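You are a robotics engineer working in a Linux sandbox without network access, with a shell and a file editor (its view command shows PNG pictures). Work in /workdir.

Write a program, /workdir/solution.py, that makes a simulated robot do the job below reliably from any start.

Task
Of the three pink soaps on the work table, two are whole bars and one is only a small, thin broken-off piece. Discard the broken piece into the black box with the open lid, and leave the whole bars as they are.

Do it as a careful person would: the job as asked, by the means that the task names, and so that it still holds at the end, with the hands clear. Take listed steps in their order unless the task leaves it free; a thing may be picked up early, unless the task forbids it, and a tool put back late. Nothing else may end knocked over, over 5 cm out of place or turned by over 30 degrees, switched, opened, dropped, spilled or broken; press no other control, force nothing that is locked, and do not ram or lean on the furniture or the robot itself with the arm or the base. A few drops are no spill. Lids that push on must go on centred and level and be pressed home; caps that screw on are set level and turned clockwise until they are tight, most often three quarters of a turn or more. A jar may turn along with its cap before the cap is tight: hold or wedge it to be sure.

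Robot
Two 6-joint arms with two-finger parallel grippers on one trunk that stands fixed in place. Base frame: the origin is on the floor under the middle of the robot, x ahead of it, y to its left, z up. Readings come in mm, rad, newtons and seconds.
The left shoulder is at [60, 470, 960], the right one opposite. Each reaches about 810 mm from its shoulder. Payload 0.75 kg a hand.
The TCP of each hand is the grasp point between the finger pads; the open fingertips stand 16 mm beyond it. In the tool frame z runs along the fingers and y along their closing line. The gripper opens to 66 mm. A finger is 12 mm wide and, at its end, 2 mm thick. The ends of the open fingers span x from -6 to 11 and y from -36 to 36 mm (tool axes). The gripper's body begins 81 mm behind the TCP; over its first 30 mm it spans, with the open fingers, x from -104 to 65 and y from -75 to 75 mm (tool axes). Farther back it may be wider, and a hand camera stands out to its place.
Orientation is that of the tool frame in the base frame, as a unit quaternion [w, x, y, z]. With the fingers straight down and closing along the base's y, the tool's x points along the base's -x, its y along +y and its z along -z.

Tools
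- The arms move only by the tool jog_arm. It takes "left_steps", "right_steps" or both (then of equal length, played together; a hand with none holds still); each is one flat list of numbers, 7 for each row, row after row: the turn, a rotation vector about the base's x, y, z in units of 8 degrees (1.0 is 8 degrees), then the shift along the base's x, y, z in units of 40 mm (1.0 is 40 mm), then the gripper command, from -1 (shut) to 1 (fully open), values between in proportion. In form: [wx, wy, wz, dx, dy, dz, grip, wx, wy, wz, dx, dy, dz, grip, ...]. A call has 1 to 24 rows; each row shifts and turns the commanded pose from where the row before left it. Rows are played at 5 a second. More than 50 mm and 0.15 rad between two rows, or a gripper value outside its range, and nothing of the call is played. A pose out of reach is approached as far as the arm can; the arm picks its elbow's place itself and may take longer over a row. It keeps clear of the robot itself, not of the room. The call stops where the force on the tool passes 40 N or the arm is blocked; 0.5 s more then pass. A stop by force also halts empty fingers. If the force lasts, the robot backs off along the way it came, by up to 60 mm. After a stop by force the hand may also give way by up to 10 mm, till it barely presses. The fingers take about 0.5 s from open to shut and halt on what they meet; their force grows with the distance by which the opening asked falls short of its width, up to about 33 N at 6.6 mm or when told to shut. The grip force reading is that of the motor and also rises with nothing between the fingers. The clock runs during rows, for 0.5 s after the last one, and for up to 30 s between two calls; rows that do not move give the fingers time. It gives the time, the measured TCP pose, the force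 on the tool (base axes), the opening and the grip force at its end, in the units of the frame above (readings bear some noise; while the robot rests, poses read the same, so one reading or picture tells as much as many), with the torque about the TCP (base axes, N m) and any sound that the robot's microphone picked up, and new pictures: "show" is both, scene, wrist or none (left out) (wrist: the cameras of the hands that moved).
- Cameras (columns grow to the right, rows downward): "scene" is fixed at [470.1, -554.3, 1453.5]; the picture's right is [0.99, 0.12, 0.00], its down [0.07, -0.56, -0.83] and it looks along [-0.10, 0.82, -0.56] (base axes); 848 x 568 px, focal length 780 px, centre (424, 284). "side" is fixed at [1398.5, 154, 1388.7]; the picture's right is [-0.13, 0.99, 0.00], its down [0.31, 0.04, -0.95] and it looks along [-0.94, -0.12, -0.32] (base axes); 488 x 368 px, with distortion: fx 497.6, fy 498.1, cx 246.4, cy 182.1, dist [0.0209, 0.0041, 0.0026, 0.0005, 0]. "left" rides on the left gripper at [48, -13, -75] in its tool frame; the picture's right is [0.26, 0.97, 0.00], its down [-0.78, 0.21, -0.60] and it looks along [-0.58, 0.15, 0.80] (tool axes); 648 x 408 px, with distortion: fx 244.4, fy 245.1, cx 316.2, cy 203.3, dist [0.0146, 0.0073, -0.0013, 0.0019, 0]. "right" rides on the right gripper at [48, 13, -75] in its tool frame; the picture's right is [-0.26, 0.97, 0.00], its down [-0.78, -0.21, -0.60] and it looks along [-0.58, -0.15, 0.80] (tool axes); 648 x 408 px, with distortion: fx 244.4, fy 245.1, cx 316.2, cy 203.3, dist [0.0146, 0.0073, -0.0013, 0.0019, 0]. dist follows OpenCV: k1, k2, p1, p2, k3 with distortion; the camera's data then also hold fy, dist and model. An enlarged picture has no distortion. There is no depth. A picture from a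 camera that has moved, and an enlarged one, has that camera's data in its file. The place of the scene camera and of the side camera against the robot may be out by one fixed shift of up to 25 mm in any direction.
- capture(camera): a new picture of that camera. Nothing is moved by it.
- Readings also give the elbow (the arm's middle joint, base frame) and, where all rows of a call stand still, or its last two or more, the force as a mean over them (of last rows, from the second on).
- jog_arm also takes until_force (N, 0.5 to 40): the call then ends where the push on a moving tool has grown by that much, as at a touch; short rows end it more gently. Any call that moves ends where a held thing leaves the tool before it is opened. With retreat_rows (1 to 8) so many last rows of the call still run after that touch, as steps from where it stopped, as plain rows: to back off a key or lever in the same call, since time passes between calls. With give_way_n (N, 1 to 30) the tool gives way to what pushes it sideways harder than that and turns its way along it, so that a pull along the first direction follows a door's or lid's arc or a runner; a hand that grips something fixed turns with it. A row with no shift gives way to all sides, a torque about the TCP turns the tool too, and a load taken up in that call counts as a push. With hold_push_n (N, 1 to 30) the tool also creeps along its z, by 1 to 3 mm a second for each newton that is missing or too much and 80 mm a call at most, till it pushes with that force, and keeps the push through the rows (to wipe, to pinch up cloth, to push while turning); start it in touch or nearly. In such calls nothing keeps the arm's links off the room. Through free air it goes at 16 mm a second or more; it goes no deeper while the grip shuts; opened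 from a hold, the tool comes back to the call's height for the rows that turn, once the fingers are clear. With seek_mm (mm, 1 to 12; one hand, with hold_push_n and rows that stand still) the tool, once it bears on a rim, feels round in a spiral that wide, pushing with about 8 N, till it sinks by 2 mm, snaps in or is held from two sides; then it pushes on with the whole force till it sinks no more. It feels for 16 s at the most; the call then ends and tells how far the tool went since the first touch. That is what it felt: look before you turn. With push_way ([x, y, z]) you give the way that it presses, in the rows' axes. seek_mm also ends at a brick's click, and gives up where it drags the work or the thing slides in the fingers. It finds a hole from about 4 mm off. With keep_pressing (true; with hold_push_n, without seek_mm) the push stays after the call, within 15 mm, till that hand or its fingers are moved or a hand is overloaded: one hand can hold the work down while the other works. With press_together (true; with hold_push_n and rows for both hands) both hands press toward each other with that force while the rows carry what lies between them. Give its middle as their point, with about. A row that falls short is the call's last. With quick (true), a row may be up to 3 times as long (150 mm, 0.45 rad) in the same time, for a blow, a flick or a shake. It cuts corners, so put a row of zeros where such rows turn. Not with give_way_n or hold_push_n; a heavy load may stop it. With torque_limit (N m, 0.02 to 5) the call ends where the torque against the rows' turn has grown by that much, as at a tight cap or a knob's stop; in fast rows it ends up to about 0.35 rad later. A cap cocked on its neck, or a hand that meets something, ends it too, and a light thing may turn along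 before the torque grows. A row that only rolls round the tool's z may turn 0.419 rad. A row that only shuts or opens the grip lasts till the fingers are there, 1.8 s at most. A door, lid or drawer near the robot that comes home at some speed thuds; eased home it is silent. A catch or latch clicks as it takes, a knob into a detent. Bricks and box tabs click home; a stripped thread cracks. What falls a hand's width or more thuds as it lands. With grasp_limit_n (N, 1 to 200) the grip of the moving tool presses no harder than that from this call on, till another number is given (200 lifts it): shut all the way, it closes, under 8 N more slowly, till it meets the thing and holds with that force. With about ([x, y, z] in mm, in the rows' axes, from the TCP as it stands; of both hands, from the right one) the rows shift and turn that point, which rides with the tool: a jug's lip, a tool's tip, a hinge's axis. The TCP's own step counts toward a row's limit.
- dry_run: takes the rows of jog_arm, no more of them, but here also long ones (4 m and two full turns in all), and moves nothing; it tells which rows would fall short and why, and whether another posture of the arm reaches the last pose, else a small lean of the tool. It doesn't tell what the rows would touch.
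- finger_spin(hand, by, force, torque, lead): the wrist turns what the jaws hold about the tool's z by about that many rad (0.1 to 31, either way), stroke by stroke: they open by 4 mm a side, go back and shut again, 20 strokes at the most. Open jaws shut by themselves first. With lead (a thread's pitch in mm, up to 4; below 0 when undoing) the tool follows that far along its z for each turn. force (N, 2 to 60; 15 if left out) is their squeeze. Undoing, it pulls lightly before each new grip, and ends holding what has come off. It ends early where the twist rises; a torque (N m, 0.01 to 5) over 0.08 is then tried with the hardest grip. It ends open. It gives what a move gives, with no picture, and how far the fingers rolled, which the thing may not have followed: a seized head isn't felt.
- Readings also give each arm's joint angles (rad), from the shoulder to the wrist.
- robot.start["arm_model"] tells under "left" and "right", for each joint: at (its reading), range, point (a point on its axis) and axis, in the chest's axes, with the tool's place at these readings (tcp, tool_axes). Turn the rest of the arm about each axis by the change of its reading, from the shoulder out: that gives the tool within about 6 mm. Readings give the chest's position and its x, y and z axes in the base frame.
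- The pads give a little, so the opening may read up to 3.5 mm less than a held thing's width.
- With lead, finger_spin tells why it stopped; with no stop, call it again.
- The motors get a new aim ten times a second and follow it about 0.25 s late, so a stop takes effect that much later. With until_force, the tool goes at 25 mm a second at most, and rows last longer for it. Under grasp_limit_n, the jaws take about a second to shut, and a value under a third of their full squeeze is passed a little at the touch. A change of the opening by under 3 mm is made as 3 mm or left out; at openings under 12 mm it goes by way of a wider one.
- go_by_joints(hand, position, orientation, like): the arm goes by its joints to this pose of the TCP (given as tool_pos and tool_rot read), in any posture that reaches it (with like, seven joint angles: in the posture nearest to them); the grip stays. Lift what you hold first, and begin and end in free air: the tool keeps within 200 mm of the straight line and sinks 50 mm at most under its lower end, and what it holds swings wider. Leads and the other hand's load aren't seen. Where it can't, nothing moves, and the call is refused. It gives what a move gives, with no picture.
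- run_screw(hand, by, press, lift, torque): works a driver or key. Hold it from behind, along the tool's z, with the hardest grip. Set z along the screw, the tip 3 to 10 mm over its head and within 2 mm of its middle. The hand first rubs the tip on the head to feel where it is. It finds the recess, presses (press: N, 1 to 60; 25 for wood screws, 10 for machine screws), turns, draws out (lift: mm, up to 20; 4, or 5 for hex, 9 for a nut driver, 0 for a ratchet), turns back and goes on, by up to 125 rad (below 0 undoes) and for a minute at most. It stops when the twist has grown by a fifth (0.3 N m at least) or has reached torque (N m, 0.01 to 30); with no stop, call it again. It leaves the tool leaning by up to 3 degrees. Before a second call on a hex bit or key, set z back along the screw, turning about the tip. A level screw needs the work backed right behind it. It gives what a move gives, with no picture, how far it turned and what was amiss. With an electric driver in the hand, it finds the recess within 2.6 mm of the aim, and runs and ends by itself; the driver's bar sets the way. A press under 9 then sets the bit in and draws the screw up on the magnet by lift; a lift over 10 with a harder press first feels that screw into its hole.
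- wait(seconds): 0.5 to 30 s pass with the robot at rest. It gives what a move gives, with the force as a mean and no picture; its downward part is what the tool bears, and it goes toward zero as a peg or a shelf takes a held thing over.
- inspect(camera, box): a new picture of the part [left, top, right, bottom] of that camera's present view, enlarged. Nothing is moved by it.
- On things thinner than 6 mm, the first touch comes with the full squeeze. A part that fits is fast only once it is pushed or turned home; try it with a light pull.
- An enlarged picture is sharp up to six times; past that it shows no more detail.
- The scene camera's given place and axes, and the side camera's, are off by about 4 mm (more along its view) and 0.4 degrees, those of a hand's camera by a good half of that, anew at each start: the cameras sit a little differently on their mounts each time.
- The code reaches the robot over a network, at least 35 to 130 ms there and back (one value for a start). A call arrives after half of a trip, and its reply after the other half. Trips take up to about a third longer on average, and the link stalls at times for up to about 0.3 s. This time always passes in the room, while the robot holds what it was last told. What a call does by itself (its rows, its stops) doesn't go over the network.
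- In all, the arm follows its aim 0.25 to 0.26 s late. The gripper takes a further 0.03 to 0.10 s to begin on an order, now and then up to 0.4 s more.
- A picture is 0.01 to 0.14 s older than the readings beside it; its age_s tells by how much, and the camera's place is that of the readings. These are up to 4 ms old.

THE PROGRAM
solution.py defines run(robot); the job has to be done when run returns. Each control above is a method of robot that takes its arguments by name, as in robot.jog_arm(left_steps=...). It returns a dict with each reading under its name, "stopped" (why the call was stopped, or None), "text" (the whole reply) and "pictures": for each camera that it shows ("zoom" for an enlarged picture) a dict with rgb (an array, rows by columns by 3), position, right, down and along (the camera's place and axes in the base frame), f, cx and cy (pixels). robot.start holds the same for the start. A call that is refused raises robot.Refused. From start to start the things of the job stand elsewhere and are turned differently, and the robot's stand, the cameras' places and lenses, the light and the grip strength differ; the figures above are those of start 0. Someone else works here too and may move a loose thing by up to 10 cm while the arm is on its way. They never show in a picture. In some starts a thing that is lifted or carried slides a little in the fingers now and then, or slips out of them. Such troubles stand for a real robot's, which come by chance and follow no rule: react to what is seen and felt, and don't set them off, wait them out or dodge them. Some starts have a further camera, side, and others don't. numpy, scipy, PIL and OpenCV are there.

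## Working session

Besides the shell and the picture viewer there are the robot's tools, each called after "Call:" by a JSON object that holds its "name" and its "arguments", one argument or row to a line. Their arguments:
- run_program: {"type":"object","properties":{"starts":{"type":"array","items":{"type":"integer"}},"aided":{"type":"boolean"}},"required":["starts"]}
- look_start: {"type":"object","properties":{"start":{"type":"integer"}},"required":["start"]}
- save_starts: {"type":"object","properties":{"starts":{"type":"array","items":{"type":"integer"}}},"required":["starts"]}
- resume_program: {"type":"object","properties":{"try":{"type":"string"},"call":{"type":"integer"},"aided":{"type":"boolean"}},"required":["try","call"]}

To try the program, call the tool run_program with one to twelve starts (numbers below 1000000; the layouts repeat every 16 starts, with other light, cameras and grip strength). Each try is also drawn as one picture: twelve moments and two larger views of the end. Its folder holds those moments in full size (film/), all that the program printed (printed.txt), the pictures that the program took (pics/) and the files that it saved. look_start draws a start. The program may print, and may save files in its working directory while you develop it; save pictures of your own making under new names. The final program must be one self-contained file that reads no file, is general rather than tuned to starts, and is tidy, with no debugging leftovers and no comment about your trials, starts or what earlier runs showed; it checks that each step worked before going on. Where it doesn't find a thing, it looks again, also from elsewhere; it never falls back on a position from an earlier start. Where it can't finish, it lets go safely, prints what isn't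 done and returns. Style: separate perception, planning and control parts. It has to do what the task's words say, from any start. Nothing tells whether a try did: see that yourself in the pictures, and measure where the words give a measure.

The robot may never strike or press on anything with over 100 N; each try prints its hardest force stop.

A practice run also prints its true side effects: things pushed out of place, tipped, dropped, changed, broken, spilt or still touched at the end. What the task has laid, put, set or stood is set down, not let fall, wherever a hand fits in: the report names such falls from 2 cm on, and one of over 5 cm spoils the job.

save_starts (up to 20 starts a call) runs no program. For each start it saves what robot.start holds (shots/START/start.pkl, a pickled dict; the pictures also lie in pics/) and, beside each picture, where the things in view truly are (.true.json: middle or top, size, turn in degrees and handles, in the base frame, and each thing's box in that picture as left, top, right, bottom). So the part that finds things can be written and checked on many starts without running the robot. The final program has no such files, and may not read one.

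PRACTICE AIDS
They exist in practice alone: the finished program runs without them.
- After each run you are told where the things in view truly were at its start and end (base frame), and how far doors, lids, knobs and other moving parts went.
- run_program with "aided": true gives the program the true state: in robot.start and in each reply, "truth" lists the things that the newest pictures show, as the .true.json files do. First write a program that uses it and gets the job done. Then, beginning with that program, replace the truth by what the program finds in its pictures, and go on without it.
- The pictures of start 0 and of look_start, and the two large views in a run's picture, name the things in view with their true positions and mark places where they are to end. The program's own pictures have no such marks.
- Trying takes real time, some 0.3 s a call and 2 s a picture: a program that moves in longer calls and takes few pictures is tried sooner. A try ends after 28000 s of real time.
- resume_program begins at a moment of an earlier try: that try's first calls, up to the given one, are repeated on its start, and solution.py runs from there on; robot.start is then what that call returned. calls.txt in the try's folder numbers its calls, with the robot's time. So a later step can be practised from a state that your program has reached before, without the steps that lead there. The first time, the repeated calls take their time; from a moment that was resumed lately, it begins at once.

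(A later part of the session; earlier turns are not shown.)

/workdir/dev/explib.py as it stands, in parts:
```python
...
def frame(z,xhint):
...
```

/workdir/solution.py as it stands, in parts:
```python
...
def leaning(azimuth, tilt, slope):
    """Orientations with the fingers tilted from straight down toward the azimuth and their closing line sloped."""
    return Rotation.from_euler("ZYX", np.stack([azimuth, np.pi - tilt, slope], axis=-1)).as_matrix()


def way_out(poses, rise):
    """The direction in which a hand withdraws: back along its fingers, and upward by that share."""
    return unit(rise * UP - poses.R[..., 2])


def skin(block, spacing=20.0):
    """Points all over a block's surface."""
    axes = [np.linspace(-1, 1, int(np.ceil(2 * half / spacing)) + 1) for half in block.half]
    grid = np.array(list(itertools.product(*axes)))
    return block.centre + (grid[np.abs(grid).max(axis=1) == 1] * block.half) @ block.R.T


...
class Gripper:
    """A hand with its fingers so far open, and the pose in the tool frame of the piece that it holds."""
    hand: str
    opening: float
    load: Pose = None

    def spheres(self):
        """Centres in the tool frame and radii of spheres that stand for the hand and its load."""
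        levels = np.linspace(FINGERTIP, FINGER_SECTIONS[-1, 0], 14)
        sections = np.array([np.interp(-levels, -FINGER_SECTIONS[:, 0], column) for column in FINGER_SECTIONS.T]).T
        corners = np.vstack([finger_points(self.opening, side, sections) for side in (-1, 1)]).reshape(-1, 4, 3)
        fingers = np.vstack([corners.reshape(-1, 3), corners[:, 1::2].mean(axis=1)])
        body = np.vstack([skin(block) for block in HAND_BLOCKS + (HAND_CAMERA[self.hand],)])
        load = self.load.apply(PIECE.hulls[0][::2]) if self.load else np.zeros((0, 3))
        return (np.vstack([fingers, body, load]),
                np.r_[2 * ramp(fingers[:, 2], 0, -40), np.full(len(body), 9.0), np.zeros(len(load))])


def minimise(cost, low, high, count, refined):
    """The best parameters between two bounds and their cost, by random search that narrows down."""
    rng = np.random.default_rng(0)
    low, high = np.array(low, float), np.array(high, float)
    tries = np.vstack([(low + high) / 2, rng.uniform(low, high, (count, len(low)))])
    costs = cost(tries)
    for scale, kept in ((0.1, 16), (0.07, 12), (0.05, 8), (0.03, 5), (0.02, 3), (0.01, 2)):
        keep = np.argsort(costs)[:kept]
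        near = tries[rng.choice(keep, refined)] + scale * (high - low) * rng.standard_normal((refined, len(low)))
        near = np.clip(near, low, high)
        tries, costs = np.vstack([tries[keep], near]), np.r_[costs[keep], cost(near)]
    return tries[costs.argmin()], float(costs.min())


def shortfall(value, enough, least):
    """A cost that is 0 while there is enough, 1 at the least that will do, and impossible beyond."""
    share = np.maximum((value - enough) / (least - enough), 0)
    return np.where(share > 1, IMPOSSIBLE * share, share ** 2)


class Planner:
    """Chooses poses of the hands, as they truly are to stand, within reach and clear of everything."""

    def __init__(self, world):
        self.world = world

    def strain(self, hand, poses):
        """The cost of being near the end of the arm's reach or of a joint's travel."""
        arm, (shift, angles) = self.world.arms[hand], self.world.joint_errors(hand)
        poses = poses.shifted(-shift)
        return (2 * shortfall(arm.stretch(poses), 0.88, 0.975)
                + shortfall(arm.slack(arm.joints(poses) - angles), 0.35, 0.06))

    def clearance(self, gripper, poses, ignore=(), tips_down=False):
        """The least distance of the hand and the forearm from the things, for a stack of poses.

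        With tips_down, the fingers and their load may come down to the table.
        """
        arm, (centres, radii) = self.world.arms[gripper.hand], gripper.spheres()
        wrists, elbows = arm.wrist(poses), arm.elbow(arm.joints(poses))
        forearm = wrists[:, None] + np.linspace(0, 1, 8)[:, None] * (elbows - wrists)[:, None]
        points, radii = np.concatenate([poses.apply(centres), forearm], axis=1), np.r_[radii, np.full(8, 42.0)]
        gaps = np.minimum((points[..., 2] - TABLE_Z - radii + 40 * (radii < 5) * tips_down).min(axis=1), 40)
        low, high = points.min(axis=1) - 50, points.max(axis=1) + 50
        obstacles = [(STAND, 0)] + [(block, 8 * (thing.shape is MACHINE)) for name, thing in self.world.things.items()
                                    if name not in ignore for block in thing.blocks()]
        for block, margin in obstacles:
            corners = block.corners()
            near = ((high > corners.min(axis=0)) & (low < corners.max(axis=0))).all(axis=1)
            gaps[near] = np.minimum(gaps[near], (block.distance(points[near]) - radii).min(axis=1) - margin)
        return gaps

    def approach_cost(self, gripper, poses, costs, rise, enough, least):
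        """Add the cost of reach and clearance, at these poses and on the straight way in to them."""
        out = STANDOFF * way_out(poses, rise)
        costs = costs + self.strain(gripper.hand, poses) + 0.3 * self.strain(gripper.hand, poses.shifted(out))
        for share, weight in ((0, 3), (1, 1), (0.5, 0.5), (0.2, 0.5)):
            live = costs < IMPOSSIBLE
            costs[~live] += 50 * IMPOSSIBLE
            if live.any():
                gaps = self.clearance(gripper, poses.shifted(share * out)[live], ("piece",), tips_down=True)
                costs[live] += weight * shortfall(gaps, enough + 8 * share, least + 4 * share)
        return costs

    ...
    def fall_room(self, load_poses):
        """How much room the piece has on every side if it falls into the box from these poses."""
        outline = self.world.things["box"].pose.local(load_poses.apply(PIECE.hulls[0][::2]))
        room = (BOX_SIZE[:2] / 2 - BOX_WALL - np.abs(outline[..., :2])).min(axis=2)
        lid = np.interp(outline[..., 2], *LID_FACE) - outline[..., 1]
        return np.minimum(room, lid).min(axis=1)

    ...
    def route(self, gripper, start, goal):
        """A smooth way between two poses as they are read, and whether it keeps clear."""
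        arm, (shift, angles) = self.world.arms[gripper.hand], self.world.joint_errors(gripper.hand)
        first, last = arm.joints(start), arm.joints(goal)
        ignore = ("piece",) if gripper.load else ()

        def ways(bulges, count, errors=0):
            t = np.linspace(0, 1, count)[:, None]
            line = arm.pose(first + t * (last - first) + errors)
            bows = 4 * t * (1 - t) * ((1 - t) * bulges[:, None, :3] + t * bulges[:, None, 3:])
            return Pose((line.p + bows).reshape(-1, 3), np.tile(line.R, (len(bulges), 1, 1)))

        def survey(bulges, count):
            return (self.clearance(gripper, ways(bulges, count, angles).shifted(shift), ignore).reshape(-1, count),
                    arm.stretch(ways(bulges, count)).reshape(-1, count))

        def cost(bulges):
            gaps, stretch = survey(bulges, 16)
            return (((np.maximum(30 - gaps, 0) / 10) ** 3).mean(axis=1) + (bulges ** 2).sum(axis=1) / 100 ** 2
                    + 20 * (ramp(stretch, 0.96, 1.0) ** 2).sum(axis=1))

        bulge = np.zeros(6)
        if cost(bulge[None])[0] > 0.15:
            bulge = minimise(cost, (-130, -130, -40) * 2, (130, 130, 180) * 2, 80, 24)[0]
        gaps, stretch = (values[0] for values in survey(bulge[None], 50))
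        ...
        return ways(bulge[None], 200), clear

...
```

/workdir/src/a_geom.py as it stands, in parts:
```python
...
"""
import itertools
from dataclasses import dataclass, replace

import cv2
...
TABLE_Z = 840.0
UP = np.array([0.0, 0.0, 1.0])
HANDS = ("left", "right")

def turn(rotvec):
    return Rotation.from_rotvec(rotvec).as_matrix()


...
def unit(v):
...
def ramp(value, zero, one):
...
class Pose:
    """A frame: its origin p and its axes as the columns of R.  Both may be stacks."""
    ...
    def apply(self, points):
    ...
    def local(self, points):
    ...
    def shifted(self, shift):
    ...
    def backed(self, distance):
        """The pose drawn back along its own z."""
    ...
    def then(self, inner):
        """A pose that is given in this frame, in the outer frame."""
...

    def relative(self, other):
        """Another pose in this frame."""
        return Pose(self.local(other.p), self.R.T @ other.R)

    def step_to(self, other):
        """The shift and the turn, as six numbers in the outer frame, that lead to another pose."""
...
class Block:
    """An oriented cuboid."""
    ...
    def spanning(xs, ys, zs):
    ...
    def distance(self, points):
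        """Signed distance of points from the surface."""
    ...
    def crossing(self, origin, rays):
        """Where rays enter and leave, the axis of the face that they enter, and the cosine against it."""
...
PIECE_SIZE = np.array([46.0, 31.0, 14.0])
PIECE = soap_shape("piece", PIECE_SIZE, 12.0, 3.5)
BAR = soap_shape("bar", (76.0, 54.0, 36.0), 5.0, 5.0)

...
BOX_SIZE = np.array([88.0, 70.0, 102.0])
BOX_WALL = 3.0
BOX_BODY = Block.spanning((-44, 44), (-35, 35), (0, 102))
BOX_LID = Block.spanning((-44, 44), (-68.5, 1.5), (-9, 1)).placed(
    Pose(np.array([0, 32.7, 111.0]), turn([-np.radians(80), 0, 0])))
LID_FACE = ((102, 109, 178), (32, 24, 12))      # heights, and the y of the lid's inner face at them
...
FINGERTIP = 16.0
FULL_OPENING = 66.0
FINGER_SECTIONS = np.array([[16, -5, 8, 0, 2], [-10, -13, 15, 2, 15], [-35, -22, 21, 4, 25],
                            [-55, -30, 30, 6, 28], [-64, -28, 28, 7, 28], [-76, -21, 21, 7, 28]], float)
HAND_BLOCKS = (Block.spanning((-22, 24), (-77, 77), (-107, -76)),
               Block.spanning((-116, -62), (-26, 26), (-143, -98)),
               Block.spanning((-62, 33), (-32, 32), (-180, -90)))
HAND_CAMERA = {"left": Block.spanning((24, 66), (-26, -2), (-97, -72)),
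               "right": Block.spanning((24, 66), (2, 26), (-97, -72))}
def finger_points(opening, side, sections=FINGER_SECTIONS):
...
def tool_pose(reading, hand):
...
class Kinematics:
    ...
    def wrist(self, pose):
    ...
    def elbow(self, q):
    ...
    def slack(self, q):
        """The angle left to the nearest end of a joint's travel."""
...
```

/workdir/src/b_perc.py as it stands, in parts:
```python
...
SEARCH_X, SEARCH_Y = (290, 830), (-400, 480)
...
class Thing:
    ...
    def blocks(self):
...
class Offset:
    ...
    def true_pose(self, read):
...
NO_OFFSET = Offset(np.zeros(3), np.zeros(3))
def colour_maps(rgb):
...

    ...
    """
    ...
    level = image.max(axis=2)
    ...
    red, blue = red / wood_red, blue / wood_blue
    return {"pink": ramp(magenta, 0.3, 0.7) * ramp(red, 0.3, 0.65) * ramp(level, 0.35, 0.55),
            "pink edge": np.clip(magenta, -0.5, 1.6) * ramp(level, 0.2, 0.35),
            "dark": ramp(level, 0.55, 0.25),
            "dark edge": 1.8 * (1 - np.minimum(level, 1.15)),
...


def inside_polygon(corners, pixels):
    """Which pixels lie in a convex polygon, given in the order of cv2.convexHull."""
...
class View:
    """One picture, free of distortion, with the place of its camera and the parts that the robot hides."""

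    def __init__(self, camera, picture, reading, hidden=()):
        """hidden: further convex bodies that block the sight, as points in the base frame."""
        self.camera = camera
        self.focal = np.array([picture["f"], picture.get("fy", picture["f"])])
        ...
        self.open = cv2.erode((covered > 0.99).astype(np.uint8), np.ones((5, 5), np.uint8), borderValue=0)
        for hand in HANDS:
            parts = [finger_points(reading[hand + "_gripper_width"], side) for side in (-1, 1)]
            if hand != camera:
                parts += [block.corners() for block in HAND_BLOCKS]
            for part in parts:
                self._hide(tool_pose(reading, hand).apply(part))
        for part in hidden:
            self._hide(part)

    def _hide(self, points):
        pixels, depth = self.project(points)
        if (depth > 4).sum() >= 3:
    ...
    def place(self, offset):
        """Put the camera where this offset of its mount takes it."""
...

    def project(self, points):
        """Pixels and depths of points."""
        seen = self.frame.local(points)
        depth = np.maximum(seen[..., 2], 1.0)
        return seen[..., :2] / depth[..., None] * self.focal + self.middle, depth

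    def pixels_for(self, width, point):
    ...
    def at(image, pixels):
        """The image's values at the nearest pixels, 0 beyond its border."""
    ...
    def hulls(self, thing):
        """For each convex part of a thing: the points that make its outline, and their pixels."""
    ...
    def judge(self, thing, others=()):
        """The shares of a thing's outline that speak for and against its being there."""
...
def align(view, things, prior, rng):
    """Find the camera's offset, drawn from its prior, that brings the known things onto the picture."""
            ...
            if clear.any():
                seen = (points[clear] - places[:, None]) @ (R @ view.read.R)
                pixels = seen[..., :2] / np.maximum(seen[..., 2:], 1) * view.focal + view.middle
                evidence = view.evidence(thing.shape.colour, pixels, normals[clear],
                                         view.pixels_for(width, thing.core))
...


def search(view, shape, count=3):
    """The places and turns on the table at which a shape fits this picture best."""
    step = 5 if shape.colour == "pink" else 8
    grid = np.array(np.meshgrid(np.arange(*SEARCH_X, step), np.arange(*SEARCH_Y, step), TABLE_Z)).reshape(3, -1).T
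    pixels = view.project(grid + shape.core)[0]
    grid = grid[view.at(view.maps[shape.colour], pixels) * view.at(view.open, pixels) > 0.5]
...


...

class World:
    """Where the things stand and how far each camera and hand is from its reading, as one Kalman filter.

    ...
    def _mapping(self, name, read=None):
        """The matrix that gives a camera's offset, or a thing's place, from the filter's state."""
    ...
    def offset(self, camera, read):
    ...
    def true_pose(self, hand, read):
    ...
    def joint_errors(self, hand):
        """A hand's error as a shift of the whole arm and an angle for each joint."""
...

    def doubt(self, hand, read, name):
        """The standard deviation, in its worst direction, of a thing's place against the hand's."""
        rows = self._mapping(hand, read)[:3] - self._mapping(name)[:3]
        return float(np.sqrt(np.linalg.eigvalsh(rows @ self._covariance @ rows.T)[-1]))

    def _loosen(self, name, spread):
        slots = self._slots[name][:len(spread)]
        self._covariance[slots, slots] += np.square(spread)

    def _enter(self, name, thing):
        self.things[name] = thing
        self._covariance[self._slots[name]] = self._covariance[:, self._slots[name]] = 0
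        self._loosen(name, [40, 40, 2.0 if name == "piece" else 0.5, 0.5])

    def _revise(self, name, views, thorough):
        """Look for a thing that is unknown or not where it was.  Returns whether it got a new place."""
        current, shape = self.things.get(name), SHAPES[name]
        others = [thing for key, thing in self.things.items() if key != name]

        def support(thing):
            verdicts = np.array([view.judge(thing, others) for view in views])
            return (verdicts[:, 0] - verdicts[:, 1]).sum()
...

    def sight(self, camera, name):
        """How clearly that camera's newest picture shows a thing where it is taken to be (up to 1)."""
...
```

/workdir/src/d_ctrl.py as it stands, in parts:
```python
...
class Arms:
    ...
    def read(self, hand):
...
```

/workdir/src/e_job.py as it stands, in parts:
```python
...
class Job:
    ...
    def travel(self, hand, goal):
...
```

View /workdir/dev/v.png

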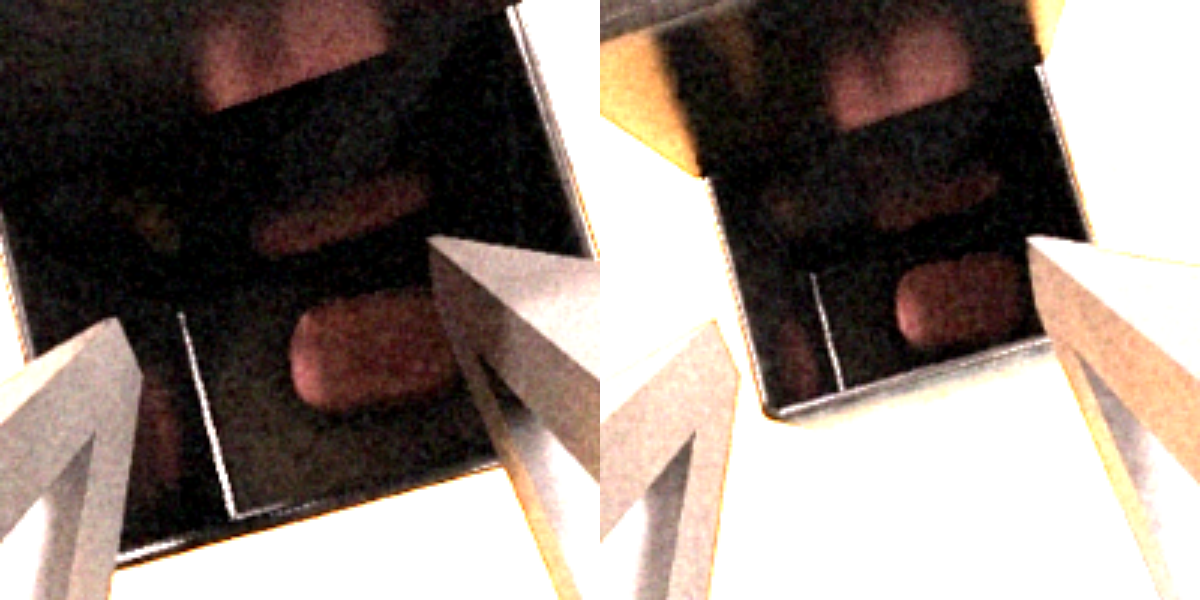

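```bash
cd /workdir && python - <<'E'
def edit(p,*pairs):
    s=open(p).read()
    for a,b in pairs:
        assert a in s,(p,a)
        s=s.replace(a,b,1)
    open(p,'w').write(s)
edit('src/a_geom.py',
('import itertools\n','import itertools\nfrom copy import copy\n'),
('''    def relative(self, other):
        """Another pose in this frame."""
        return Pose(self.local(other.p), self.R.T @ other.R)
''','''    def inverse(self):
        return Pose(-self.p @ self.R, self.R.T)

    def relative(self, other):
        """Another pose in this frame."""
        return self.inverse().then(other)
'''),
('''BAR = soap_shape''','''HELD_PIECE = replace(PIECE, colour="held")
BAR = soap_shape'''),
('''BOX_WALL = 3.0
''','''BOX_WALL = 3.0
BOX_MOUTH = BOX_SIZE[:2] / 2 - BOX_WALL      # half its length and width
'''))
edit('src/b_perc.py',
('''    return {"pink": ramp(magenta, 0.3, 0.7) * ramp(red, 0.3, 0.65) * ramp(level, 0.35, 0.55),
            "pink edge": np.clip(magenta, -0.5, 1.6) * ramp(level, 0.2, 0.35),
''','''    pink = ramp(magenta, 0.3, 0.7) * ramp(red, 0.3, 0.65)
    pink_edge = np.clip(magenta, -0.5, 1.6) * ramp(level, 0.2, 0.35)
    return {"pink": pink * ramp(level, 0.35, 0.55),
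            "pink edge": pink_edge,
            "held": pink * ramp(level, 0.12, 0.25),
            "held edge": np.clip(magenta, -0.5, 1.2) * ramp(level, 0.1, 0.25),
'''),
('''    def __init__(self, camera, picture, reading, hidden=()):
        """hidden: further convex bodies that block the sight, as points in the base frame."""
''','''    def __init__(self, camera, picture, reading):
'''),
('''        for hand in HANDS:
            parts = [finger_points(reading[hand + "_gripper_width"], side) for side in (-1, 1)]
            if hand != camera:
                parts += [block.corners() for block in HAND_BLOCKS]
            for part in parts:
                self._hide(tool_pose(reading, hand).apply(part))
        for part in hidden:
            self._hide(part)

    def _hide(self, points):
''','''
    def hide(self, points):
        """Leave out the part of the picture that a convex body covers."""
'''),
('''    def project(self, points):
        """Pixels and depths of points."""
        seen = self.frame.local(points)
''','''    def project(self, points, frames=None):
        """Pixels and depths of points, in this picture or if the camera stood at each of these frames."""
        seen = self.frame.local(points) if frames is None else (points - frames.p[:, None]) @ frames.R
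'''),
('''                seen = (points[clear] - places[:, None]) @ (R @ view.read.R)
                pixels = seen[..., :2] / np.maximum(seen[..., 2:], 1) * view.focal + view.middle
''','''                pixels = view.project(points[clear], Pose(places, R @ view.read.R))[0]
'''),
('''class World:
''','''def fit_load(view, load, rng):
    """Where a hand camera shows the piece between the fingers, and how clearly (up to 1)."""
    view, tool, piece = copy(view), load.inverse(), Thing(HELD_PIECE, np.zeros(3), 0.0)
    view.mount, view.read = tool, tool.then(view.mount.relative(view.read))
    view.place(NO_OFFSET)
    axes = block_diag(tool.R, tool.R)
    align(view, [piece], axes @ np.diag([4.0, 1.0, 2.0, 0.03, 0.15, 0.04]) ** 2 @ axes.T, rng)
    support, against = view.judge(piece)
    return view.offset.true_pose(tool).inverse(), support - against


def box_floor(box, step):
    """Points over the floor of the box, at the height of a piece that lies on it."""
    x, y = (np.arange(-half + 4, half - 3, step) for half in BOX_MOUTH)
    return box.pose.apply(np.array(np.meshgrid(x, y, 14.0)).reshape(3, -1).T)


def table_top(step):
    return np.array(np.meshgrid(np.arange(*SEARCH_X, step), np.arange(*SEARCH_Y, step), TABLE_Z)).reshape(3, -1).T


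class World:
'''),
('''    step = 5 if shape.colour == "pink" else 8
    grid = np.array(np.meshgrid(np.arange(*SEARCH_X, step), np.arange(*SEARCH_Y, step), TABLE_Z)).reshape(3, -1).T
''','''    step = 5 if shape.colour == "pink" else 8
    grid = table_top(step)
'''),
('''    def doubt(self, hand, read, name):
        """The standard deviation, in its worst direction, of a thing's place against the hand's."""
        rows = self._mapping(hand, read)[:3] - self._mapping(name)[:3]
        return float(np.sqrt(np.linalg.eigvalsh(rows @ self._covariance @ rows.T)[-1]))
''','''    def doubt(self, hand, read, name):
        """The standard deviation, in its worst direction, of a thing's place against the hand's."""
        rows = self._mapping(hand, read)[:3] - self._mapping(name)[:3]
        return float(np.sqrt(np.linalg.eigvalsh(rows @ self._covariance @ rows.T)[-1]))

    def view(self, camera, picture, reading):
        """A picture as a view, placed where its camera is expected, less what the arms hide."""
        view = View(camera, picture, reading)
        view.place(self.offset(camera, view.mount))
        for hand, arm in self.arms.items():
            tool = self.true_pose(hand, tool_pose(reading, hand))
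            for side in (-1, 1):
                view.hide(tool.apply(finger_points(reading[hand + "_gripper_width"], side)))
            if hand != camera:
                for block in HAND_BLOCKS + (HAND_CAMERA[hand],):
                    view.hide(tool.apply(block.corners()))
                joints = (arm.shoulder, np.array(reading[hand + "_elbow"]), arm.wrist(tool))
                for ends in (joints[:2], joints[1:]):
                    view.hide(np.vstack([end + LINK_RADIUS * np.r_[np.eye(3), -np.eye(3)] for end in ends]))
        return view
'''),
('''    def sight(self, camera, name):''','''    def visible(self, camera, points, frames=None):
        """Which points a camera has in free sight: in its newest picture, or from each of these frames."""
        view = self.views[camera]
        frames = view.frame[None] if frames is None else frames
        pixels, depth = view.project(points, frames)
        free = (view.at(view.open, pixels) > 0) & (depth > 10)
        rays = points - frames.p[:, None]
        for name, thing in self.things.items():
            for block in thing.blocks() if name != "piece" else ():
                enter, leave = block.crossing(frames.p[:, None], rays)[:2]
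                free &= (enter > leave) | (enter > 1) | (leave < 0)
        return free

    def pink_in_box(self, camera):
        """The area of the box's floor, in square mm, on which the newest picture shows soap.

        It is nearly dark in there, so the soap tells by its hue alone.
        """
        view, points = self.views[camera], box_floor(self.things["box"], 2.0)
        points = points[self.visible(camera, points)[0]]
        if not len(points):
            return 0.0
        image = cv2.GaussianBlur(view.rgb.astype(np.float32), (0, 0), view.pixels_for(2.0, points[0]))
        red, green, blue = (view.at(channel, view.project(points)[0]) for channel in cv2.split(image))
        return 4.0 * np.count_nonzero((red > 1.3 * green + 1.5) & (red + blue > 2.2 * green + 1.0))

    def sight(self, camera, name):'''))
edit('src/a_geom.py',('''FULL_OPENING = 66.0
''','''FULL_OPENING = 66.0
LINK_RADIUS = 42.0
'''))
E
cat > src/c_plan.py <<'E'

# ======================================================================================
# Planning
# ======================================================================================

IMPOSSIBLE = 100.0      # the cost from which a plan is not used
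TIP_HEIGHT = 1.5        # of the fingertips over the table in a grasp
STANDOFF = 70.0         # from how far a plan's pose is approached in a straight line
RELEASE_GAP = 12.0      # by how much the fingers open to let go
HANDOVER_COST = 4.0
STAND = Block.spanning((-250, 190), (-620, 620), (700, 920))
UNSEEN = Block.spanning((470, 900), (-600, 600), (TABLE_Z, TABLE_Z + 290))


def leaning(azimuth, tilt, slope):
    """Orientations with the fingers tilted from straight down toward the azimuth and their closing line sloped."""
    return Rotation.from_euler("ZYX", np.stack([azimuth, np.pi - tilt, slope], axis=-1)).as_matrix()


def skin(block, spacing=20.0):
    """Points all over a block's surface."""
    axes = [np.linspace(-1, 1, int(np.ceil(2 * half / spacing)) + 1) for half in block.half]
    grid = np.array(list(itertools.product(*axes)))
    return block.centre + (grid[np.abs(grid).max(axis=1) == 1] * block.half) @ block.R.T


@dataclass(frozen=True)
class Gripper:
    """A hand with its fingers so far open, and the pose in the tool frame of the piece that it holds."""
    hand: str
    opening: float
    load: Pose = None

    @property
    def load_centre(self):
        return self.load.p + self.load.R @ PIECE.core

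    def opened(self):
        return replace(self, opening=self.opening + RELEASE_GAP)

    def closed_on(self, piece):
        """The gripper once it has shut on a piece at this pose in the tool frame: the pads centre and align it."""
        axis = np.abs(piece.R[1, :2]).argmax()
        R = turn(np.cross(piece.R[:, axis] * np.sign(piece.R[1, axis]), (0, 1, 0))) @ piece.R
        centre = (piece.p + piece.R @ PIECE.core) * (1, 0, 1)
        return Gripper(self.hand, PIECE_SIZE[axis], Pose(centre - R @ PIECE.core, R))

    def spheres(self):
        """Centres in the tool frame and radii of spheres that stand for the hand and its load."""
        levels = np.linspace(FINGERTIP, FINGER_SECTIONS[-1, 0], 14)
        sections = np.array([np.interp(-levels, -FINGER_SECTIONS[:, 0], column) for column in FINGER_SECTIONS.T]).T
        corners = np.vstack([finger_points(self.opening, side, sections) for side in (-1, 1)]).reshape(-1, 4, 3)
        fingers = np.vstack([corners.reshape(-1, 3), corners[:, 1::2].mean(axis=1)])
        body = np.vstack([skin(block) for block in HAND_BLOCKS + (HAND_CAMERA[self.hand],)])
        load = self.load.apply(PIECE.hulls[0][::2]) if self.load else np.zeros((0, 3))
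        return (np.vstack([fingers, body, load]),
                np.r_[2 * ramp(fingers[:, 2], 0, -40), np.full(len(body), 9.0), np.zeros(len(load))])


@dataclass(frozen=True)
class Plan:
    """A pose of the tool, kept in the frame of the thing that it is aimed at, and the way out from it."""
    cost: float
    gripper: Gripper
    target: str
    tool: Pose
    rise: float = 0.0

    def pose(self, world, back=0.0):
        pose = world.things[self.target].pose.then(self.tool)
        return pose.shifted(back * way_out(pose, self.rise))

    def carrying(self, gripper):
        """The same plan for a load that has moved in the fingers: the piece's middle stays where it was."""
        shift = self.tool.R @ (self.gripper.load_centre - gripper.load_centre)
        return replace(self, gripper=gripper, tool=self.tool.shifted(shift))


def way_out(poses, rise):
    """The direction in which a hand withdraws: back along its fingers, and upward by that share."""
    return unit(rise * UP - poses.R[..., 2])


def cheapest(plans):
    return min(plans, key=lambda plan: plan.cost)


def minimise(cost, low, high, count, refined):
    """The best parameters between two bounds and their cost, by random search that narrows down."""
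    rng = np.random.default_rng(0)
    low, high = np.array(low, float), np.array(high, float)
    tries = np.vstack([(low + high) / 2, rng.uniform(low, high, (count, len(low)))])
    costs = cost(tries)
    for scale, kept in ((0.1, 16), (0.07, 12), (0.05, 8), (0.03, 5), (0.02, 3), (0.01, 2)):
        keep = np.argsort(costs)[:kept]
        near = tries[rng.choice(keep, refined)] + scale * (high - low) * rng.standard_normal((refined, len(low)))
        near = np.clip(near, low, high)
        tries, costs = np.vstack([tries[keep], near]), np.r_[costs[keep], cost(near)]
    return tries[[costs.argmin()]], float(costs.min())


def shortfall(value, enough, least):
    """A cost that is 0 while there is enough, 1 at the least that will do, and impossible beyond."""
    share = np.maximum((value - enough) / (least - enough), 0)
    return np.where(share > 1, IMPOSSIBLE * share, share ** 2)


class Planner:
    """Chooses poses of the hands, as they truly are to stand, within reach and clear of everything."""

    def __init__(self, world):
        self.world = world

    def strain(self, hand, poses):
        """The cost of being near the end of the arm's reach or of a joint's travel."""
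        arm, (shift, angles) = self.world.arms[hand], self.world.joint_errors(hand)
        poses = poses.shifted(-shift)
        return (2 * shortfall(arm.stretch(poses), 0.88, 0.975)
                + shortfall(arm.slack(arm.joints(poses) - angles), 0.35, 0.06))

    def clearance(self, gripper, poses, working=False):
        """The least distance of the hand and the forearm from the things, for a stack of poses.

        A working hand may come up to the piece, and with its fingers and its load down to the table.
        """
        arm, (centres, radii) = self.world.arms[gripper.hand], gripper.spheres()
        wrists, elbows = arm.wrist(poses), arm.elbow(arm.joints(poses))
        forearm = wrists[:, None] + np.linspace(0, 1, 8)[:, None] * (elbows - wrists)[:, None]
        points = np.concatenate([poses.apply(centres), forearm], axis=1)
        radii = np.r_[radii, np.full(8, LINK_RADIUS)]
        gaps = np.minimum((points[..., 2] - TABLE_Z - radii + 40 * (radii < 5) * working).min(axis=1), 40)
        things = self.world.things
        obstacles = [(block, 8 * (name == "machine")) for name, thing in things.items()
                     if name != "piece" or not (working or gripper.load) for block in thing.blocks()]
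        obstacles += [(STAND, 0)] + [(UNSEEN, 0)] * ("box" not in things)
        low, high = points.min(axis=1) - 50, points.max(axis=1) + 50
        for block, margin in obstacles:
            corners = block.corners()
            near = ((high > corners.min(axis=0)) & (low < corners.max(axis=0))).all(axis=1)
            gaps[near] = np.minimum(gaps[near], (block.distance(points[near]) - radii).min(axis=1) - margin)
        return gaps

    def approach_cost(self, gripper, poses, costs=0.0, rise=0.0, least=1.0):
        """Add the cost of reach and clearance, at these poses and on the straight way in to them."""
        out = STANDOFF * way_out(poses, rise)
        costs = costs + self.strain(gripper.hand, poses) + 0.3 * self.strain(gripper.hand, poses.shifted(out))
        for share, weight in ((0, 3), (1, 1), (0.5, 0.5), (0.2, 0.5)):
            live = costs < IMPOSSIBLE
            costs[~live] += 50 * IMPOSSIBLE
            if live.any():
                gaps = self.clearance(gripper, poses.shifted(share * out)[live], working=True)
                costs[live] += weight * shortfall(gaps, least + 11 + 8 * share, least + 4 * share)
        return costs

    @staticmethod
    def _grasp_poses(piece, quarter, x):
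        """Tool poses round a piece for rows of: tilt, skew, slope of the closing line, shift along the piece."""
        tilt, skew, slope, along = x.T
        R = leaning(piece.yaw + quarter * np.pi / 2 + skew, tilt, slope)
        poses = Pose(piece.core + along[:, None] * np.cross(R[..., 1], UP) - 1.5 * R[..., 0], R)
        tips = np.vstack([finger_points(PIECE_SIZE[1 - quarter % 2], side, FINGER_SECTIONS[:2]) for side in (-1, 1)])
        lowest = poses.apply(tips)[..., 2].min(axis=1)
        return poses.backed(((piece.p[2] + TIP_HEIGHT - lowest) / -R[:, 2, 2])[:, None])

    def grasp(self, hand, piece):
        """The best grasp of a piece that lies there: across its width if that can be done, else along it."""
        plans = []
        for quarter in range(4):
            for room, price in ((20, 0.0), (12, 0.8)):
                gripper = Gripper(hand, PIECE_SIZE[1 - quarter % 2] + room)

                def cost(x):
                    awkward = ((x / (0.7, 0.17, 0.1, 6)) ** 2).sum(axis=1)
                    return self.approach_cost(gripper, self._grasp_poses(piece, quarter, x), awkward)

                x, value = minimise(cost, (-0.6, -0.2, -0.14, -6), (0.9, 0.2, 0.14, 6), 100, 16)
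                tool = piece.pose.relative(self._grasp_poses(piece, quarter, x)[0])
                plans.append(Plan(value + price + 0.7 * (quarter % 2), gripper, "piece", tool))
                if value < 0.8:
                    break
        return cheapest(plans)

    def fall_room(self, pieces):
        """How much room the piece has on every side if it falls into the box from these poses."""
        outline = self.world.things["box"].pose.local(pieces.apply(PIECE.hulls[0][::2]))
        room = (BOX_MOUTH - np.abs(outline[..., :2])).min(axis=-1)
        return np.minimum(room, np.interp(outline[..., 2], *LID_FACE) - outline[..., 1]).min(axis=-1)

    def release(self, gripper):
        """The best pose from which to let the piece into the box: low, well over the mouth, the pads upright."""
        box, rise = self.world.things["box"], 0.6
        outward = box.p - self.world.arms[gripper.hand].shoulder

        def poses(x):
            R = leaning(np.arctan2(outward[1], outward[0]) + x[:, 0], x[:, 1], x[:, 2])
            return Pose(box.pose.apply(x[:, 3:] + BOX_SIZE * UP) - R @ gripper.load_centre, R)

        def cost(x):
            tools = poses(x)
            costs = (2 * shortfall(self.fall_room(tools.then(gripper.load)), 14, 4) + (x[:, 2] / 0.3) ** 2
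                     + (x[:, 5] + 10) / 30 + 0.3 * ramp(np.abs(x[:, 1]), 0.8, 1.6))
            return self.approach_cost(gripper.opened(), tools, costs, rise, 4.0)

        x, value = minimise(cost, (-3.6, -1.6, -0.4, -18, -18, -10), (3.6, 1.6, 0.4, 18, 2, 120), 30000, 300)
        return Plan(value, gripper, "box", box.pose.relative(poses(x)[0]), rise)

    def set_down(self, gripper, taker):
        """The best free place, among the things on the table, at which to lay the piece for a hand to take."""
        places = np.array([thing.p[:2] for thing in self.world.things.values()], np.float32)
        area = cv2.convexHull(places)[:, 0]
        tool, waiting = gripper.load.inverse(), Gripper(taker, PIECE_SIZE[1] + 20)
        box = self.world.things["box"]

        def poses(x):
            return Pose(np.c_[x[:, :2], np.full(len(x), box.p[2])], turn(x[:, 2:3] * UP))

        def cost(x):
            pieces = poses(x)
            takes = Pose(pieces.p + (FINGERTIP + 2) * UP, leaning(x[:, 2] + np.pi * (x[:, 4] > 0), x[:, 3], 0 * x[:, 3]))
            costs = (x[:, 3] / 0.7) ** 2 + IMPOSSIBLE * ~inside_polygon(area, x[:, :2])
            return self.approach_cost(waiting, takes, self.approach_cost(gripper.opened(), pieces.then(tool), costs))

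        x, value = minimise(cost, (*area.min(axis=0), -3.3, -0.3, -1), (*area.max(axis=0), 3.3, 0.8, 1), 3000, 80)
        return Plan(value, gripper, "box", box.pose.relative(poses(x)[0].then(tool)))

    def delivery(self, gripper):
        """What to do with the piece in hand: into the box, or else onto the table for another grasp."""
        release = self.release(gripper)
        if release.cost < IMPOSSIBLE:
            return release
        return self.set_down(gripper, other_hand(gripper.hand))

    def choose(self):
        """The grasp to begin with and the release that follows it, or None if the other hand has to do that."""
        options = []
        for hand in HANDS:
            grasp = self.grasp(hand, self.world.things["piece"])
            holding = grasp.gripper.closed_on(grasp.tool.inverse())
            options.append((grasp, self.release(holding)))
        direct = min(options, key=lambda pair: pair[0].cost + pair[1].cost)
        grasp = cheapest([grasp for grasp, _ in options])
        relayed = grasp.cost + HANDOVER_COST + cheapest([release for _, release in options]).cost
        return direct if direct[0].cost + direct[1].cost < relayed else (grasp, None)

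    def still_good(self, plan):
        """Whether a plan can be carried out with the things where they are now seen."""
        pose = plan.pose(self.world)[None]
        gripper = plan.gripper.opened() if plan.gripper.load else plan.gripper
        shift = self.world.joint_errors(gripper.hand)[0]
        return (self.world.arms[gripper.hand].stretch(pose.shifted(-shift))[0] < 0.985
                and self.clearance(gripper, pose, working=True)[0] > 0
                and (not plan.rise or self.fall_room(pose.then(gripper.load))[0] > 2))

    def viewpoint(self, hand, opening, spots, here):
        """The pose from which a hand's camera sees most of these spots, and its cost."""
        gripper, view = Gripper(hand, opening), self.world.views[hand]
        camera, middle = view.mount.relative(view.read), spots.mean(axis=0)
        reach = spots.std(axis=0) + (200, 200, 0)

        def poses(x):
            return Pose(x[:, :3], leaning(x[:, 3], x[:, 4], 0 * x[:, 4]))

        def cost(x):
            tools = poses(x)
            way = here.step_to(tools)
            costs = 0.3 * self.strain(hand, tools) + np.linalg.norm(way / np.repeat([600, 4], 3), axis=1)
            costs[self.strain(hand, tools) > IMPOSSIBLE] += 2 * IMPOSSIBLE
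            live = costs < IMPOSSIBLE
            costs[live] += 6 * (1 - self.world.visible(hand, spots, tools[live].then(camera)).mean(axis=1))
            live &= costs <= np.sort(costs)[min(200, len(costs) - 1)]
            costs[~live] += IMPOSSIBLE
            costs[live] += shortfall(self.clearance(gripper, tools[live]), 35, 20)
            return costs

        x, value = minimise(cost, (*(middle - reach)[:2], TABLE_Z + 110, -3.6, -1.1),
                            (*(middle + reach)[:2], TABLE_Z + 340, 3.6, 1.1), 8000, 150)
        return value, poses(x)[0]

    def route(self, gripper, start, goal):
        """A smooth way between two poses as they are read, and whether it keeps clear."""
        arm, (shift, angles) = self.world.arms[gripper.hand], self.world.joint_errors(gripper.hand)
        first, last = arm.joints(start), arm.joints(goal)

        def ways(bulges, count, errors=0):
            t = np.linspace(0, 1, count)[:, None]
            line = arm.pose(first + t * (last - first) + errors)
            bows = 4 * t * (1 - t) * ((1 - t) * bulges[:, None, :3] + t * bulges[:, None, 3:])
            return Pose((line.p + bows).reshape(-1, 3), np.tile(line.R, (len(bulges), 1, 1)))

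        def survey(bulges, count):
            return (self.clearance(gripper, ways(bulges, count, angles).shifted(shift)).reshape(-1, count),
                    arm.stretch(ways(bulges, count)).reshape(-1, count))

        def cost(bulges):
            gaps, stretch = survey(bulges, 16)
            return (((np.maximum(35 - gaps, 0) / 10) ** 3).mean(axis=1) + (bulges ** 2).sum(axis=1) / 100 ** 2
                    + 20 * (ramp(stretch, 0.96, 1.0) ** 2).sum(axis=1))

        bulge = np.zeros((1, 6))
        if cost(bulge)[0] > 0.15:
            bulge = minimise(cost, (-130, -130, -40) * 2, (130, 130, 180) * 2, 80, 24)[0]
        gaps, stretch = (values[0] for values in survey(bulge, 50))
        clear = gaps.min() > min(gaps[0] - 2, gaps[-1] - 2, 10) and stretch.max() < max(0.985, stretch[0] + 0.003)
        return ways(bulge, 200), clear
E
python - <<'E'
p='/workdir/src/a_geom.py'
s=open(p).read()
s=s.replace('''def turn(rotvec):''','''def other_hand(hand):
    return HANDS[1 - HANDS.index(hand)]


def turn(rotvec):''',1)
open(p,'w').write(s)
E
```

```text
(no output)
```

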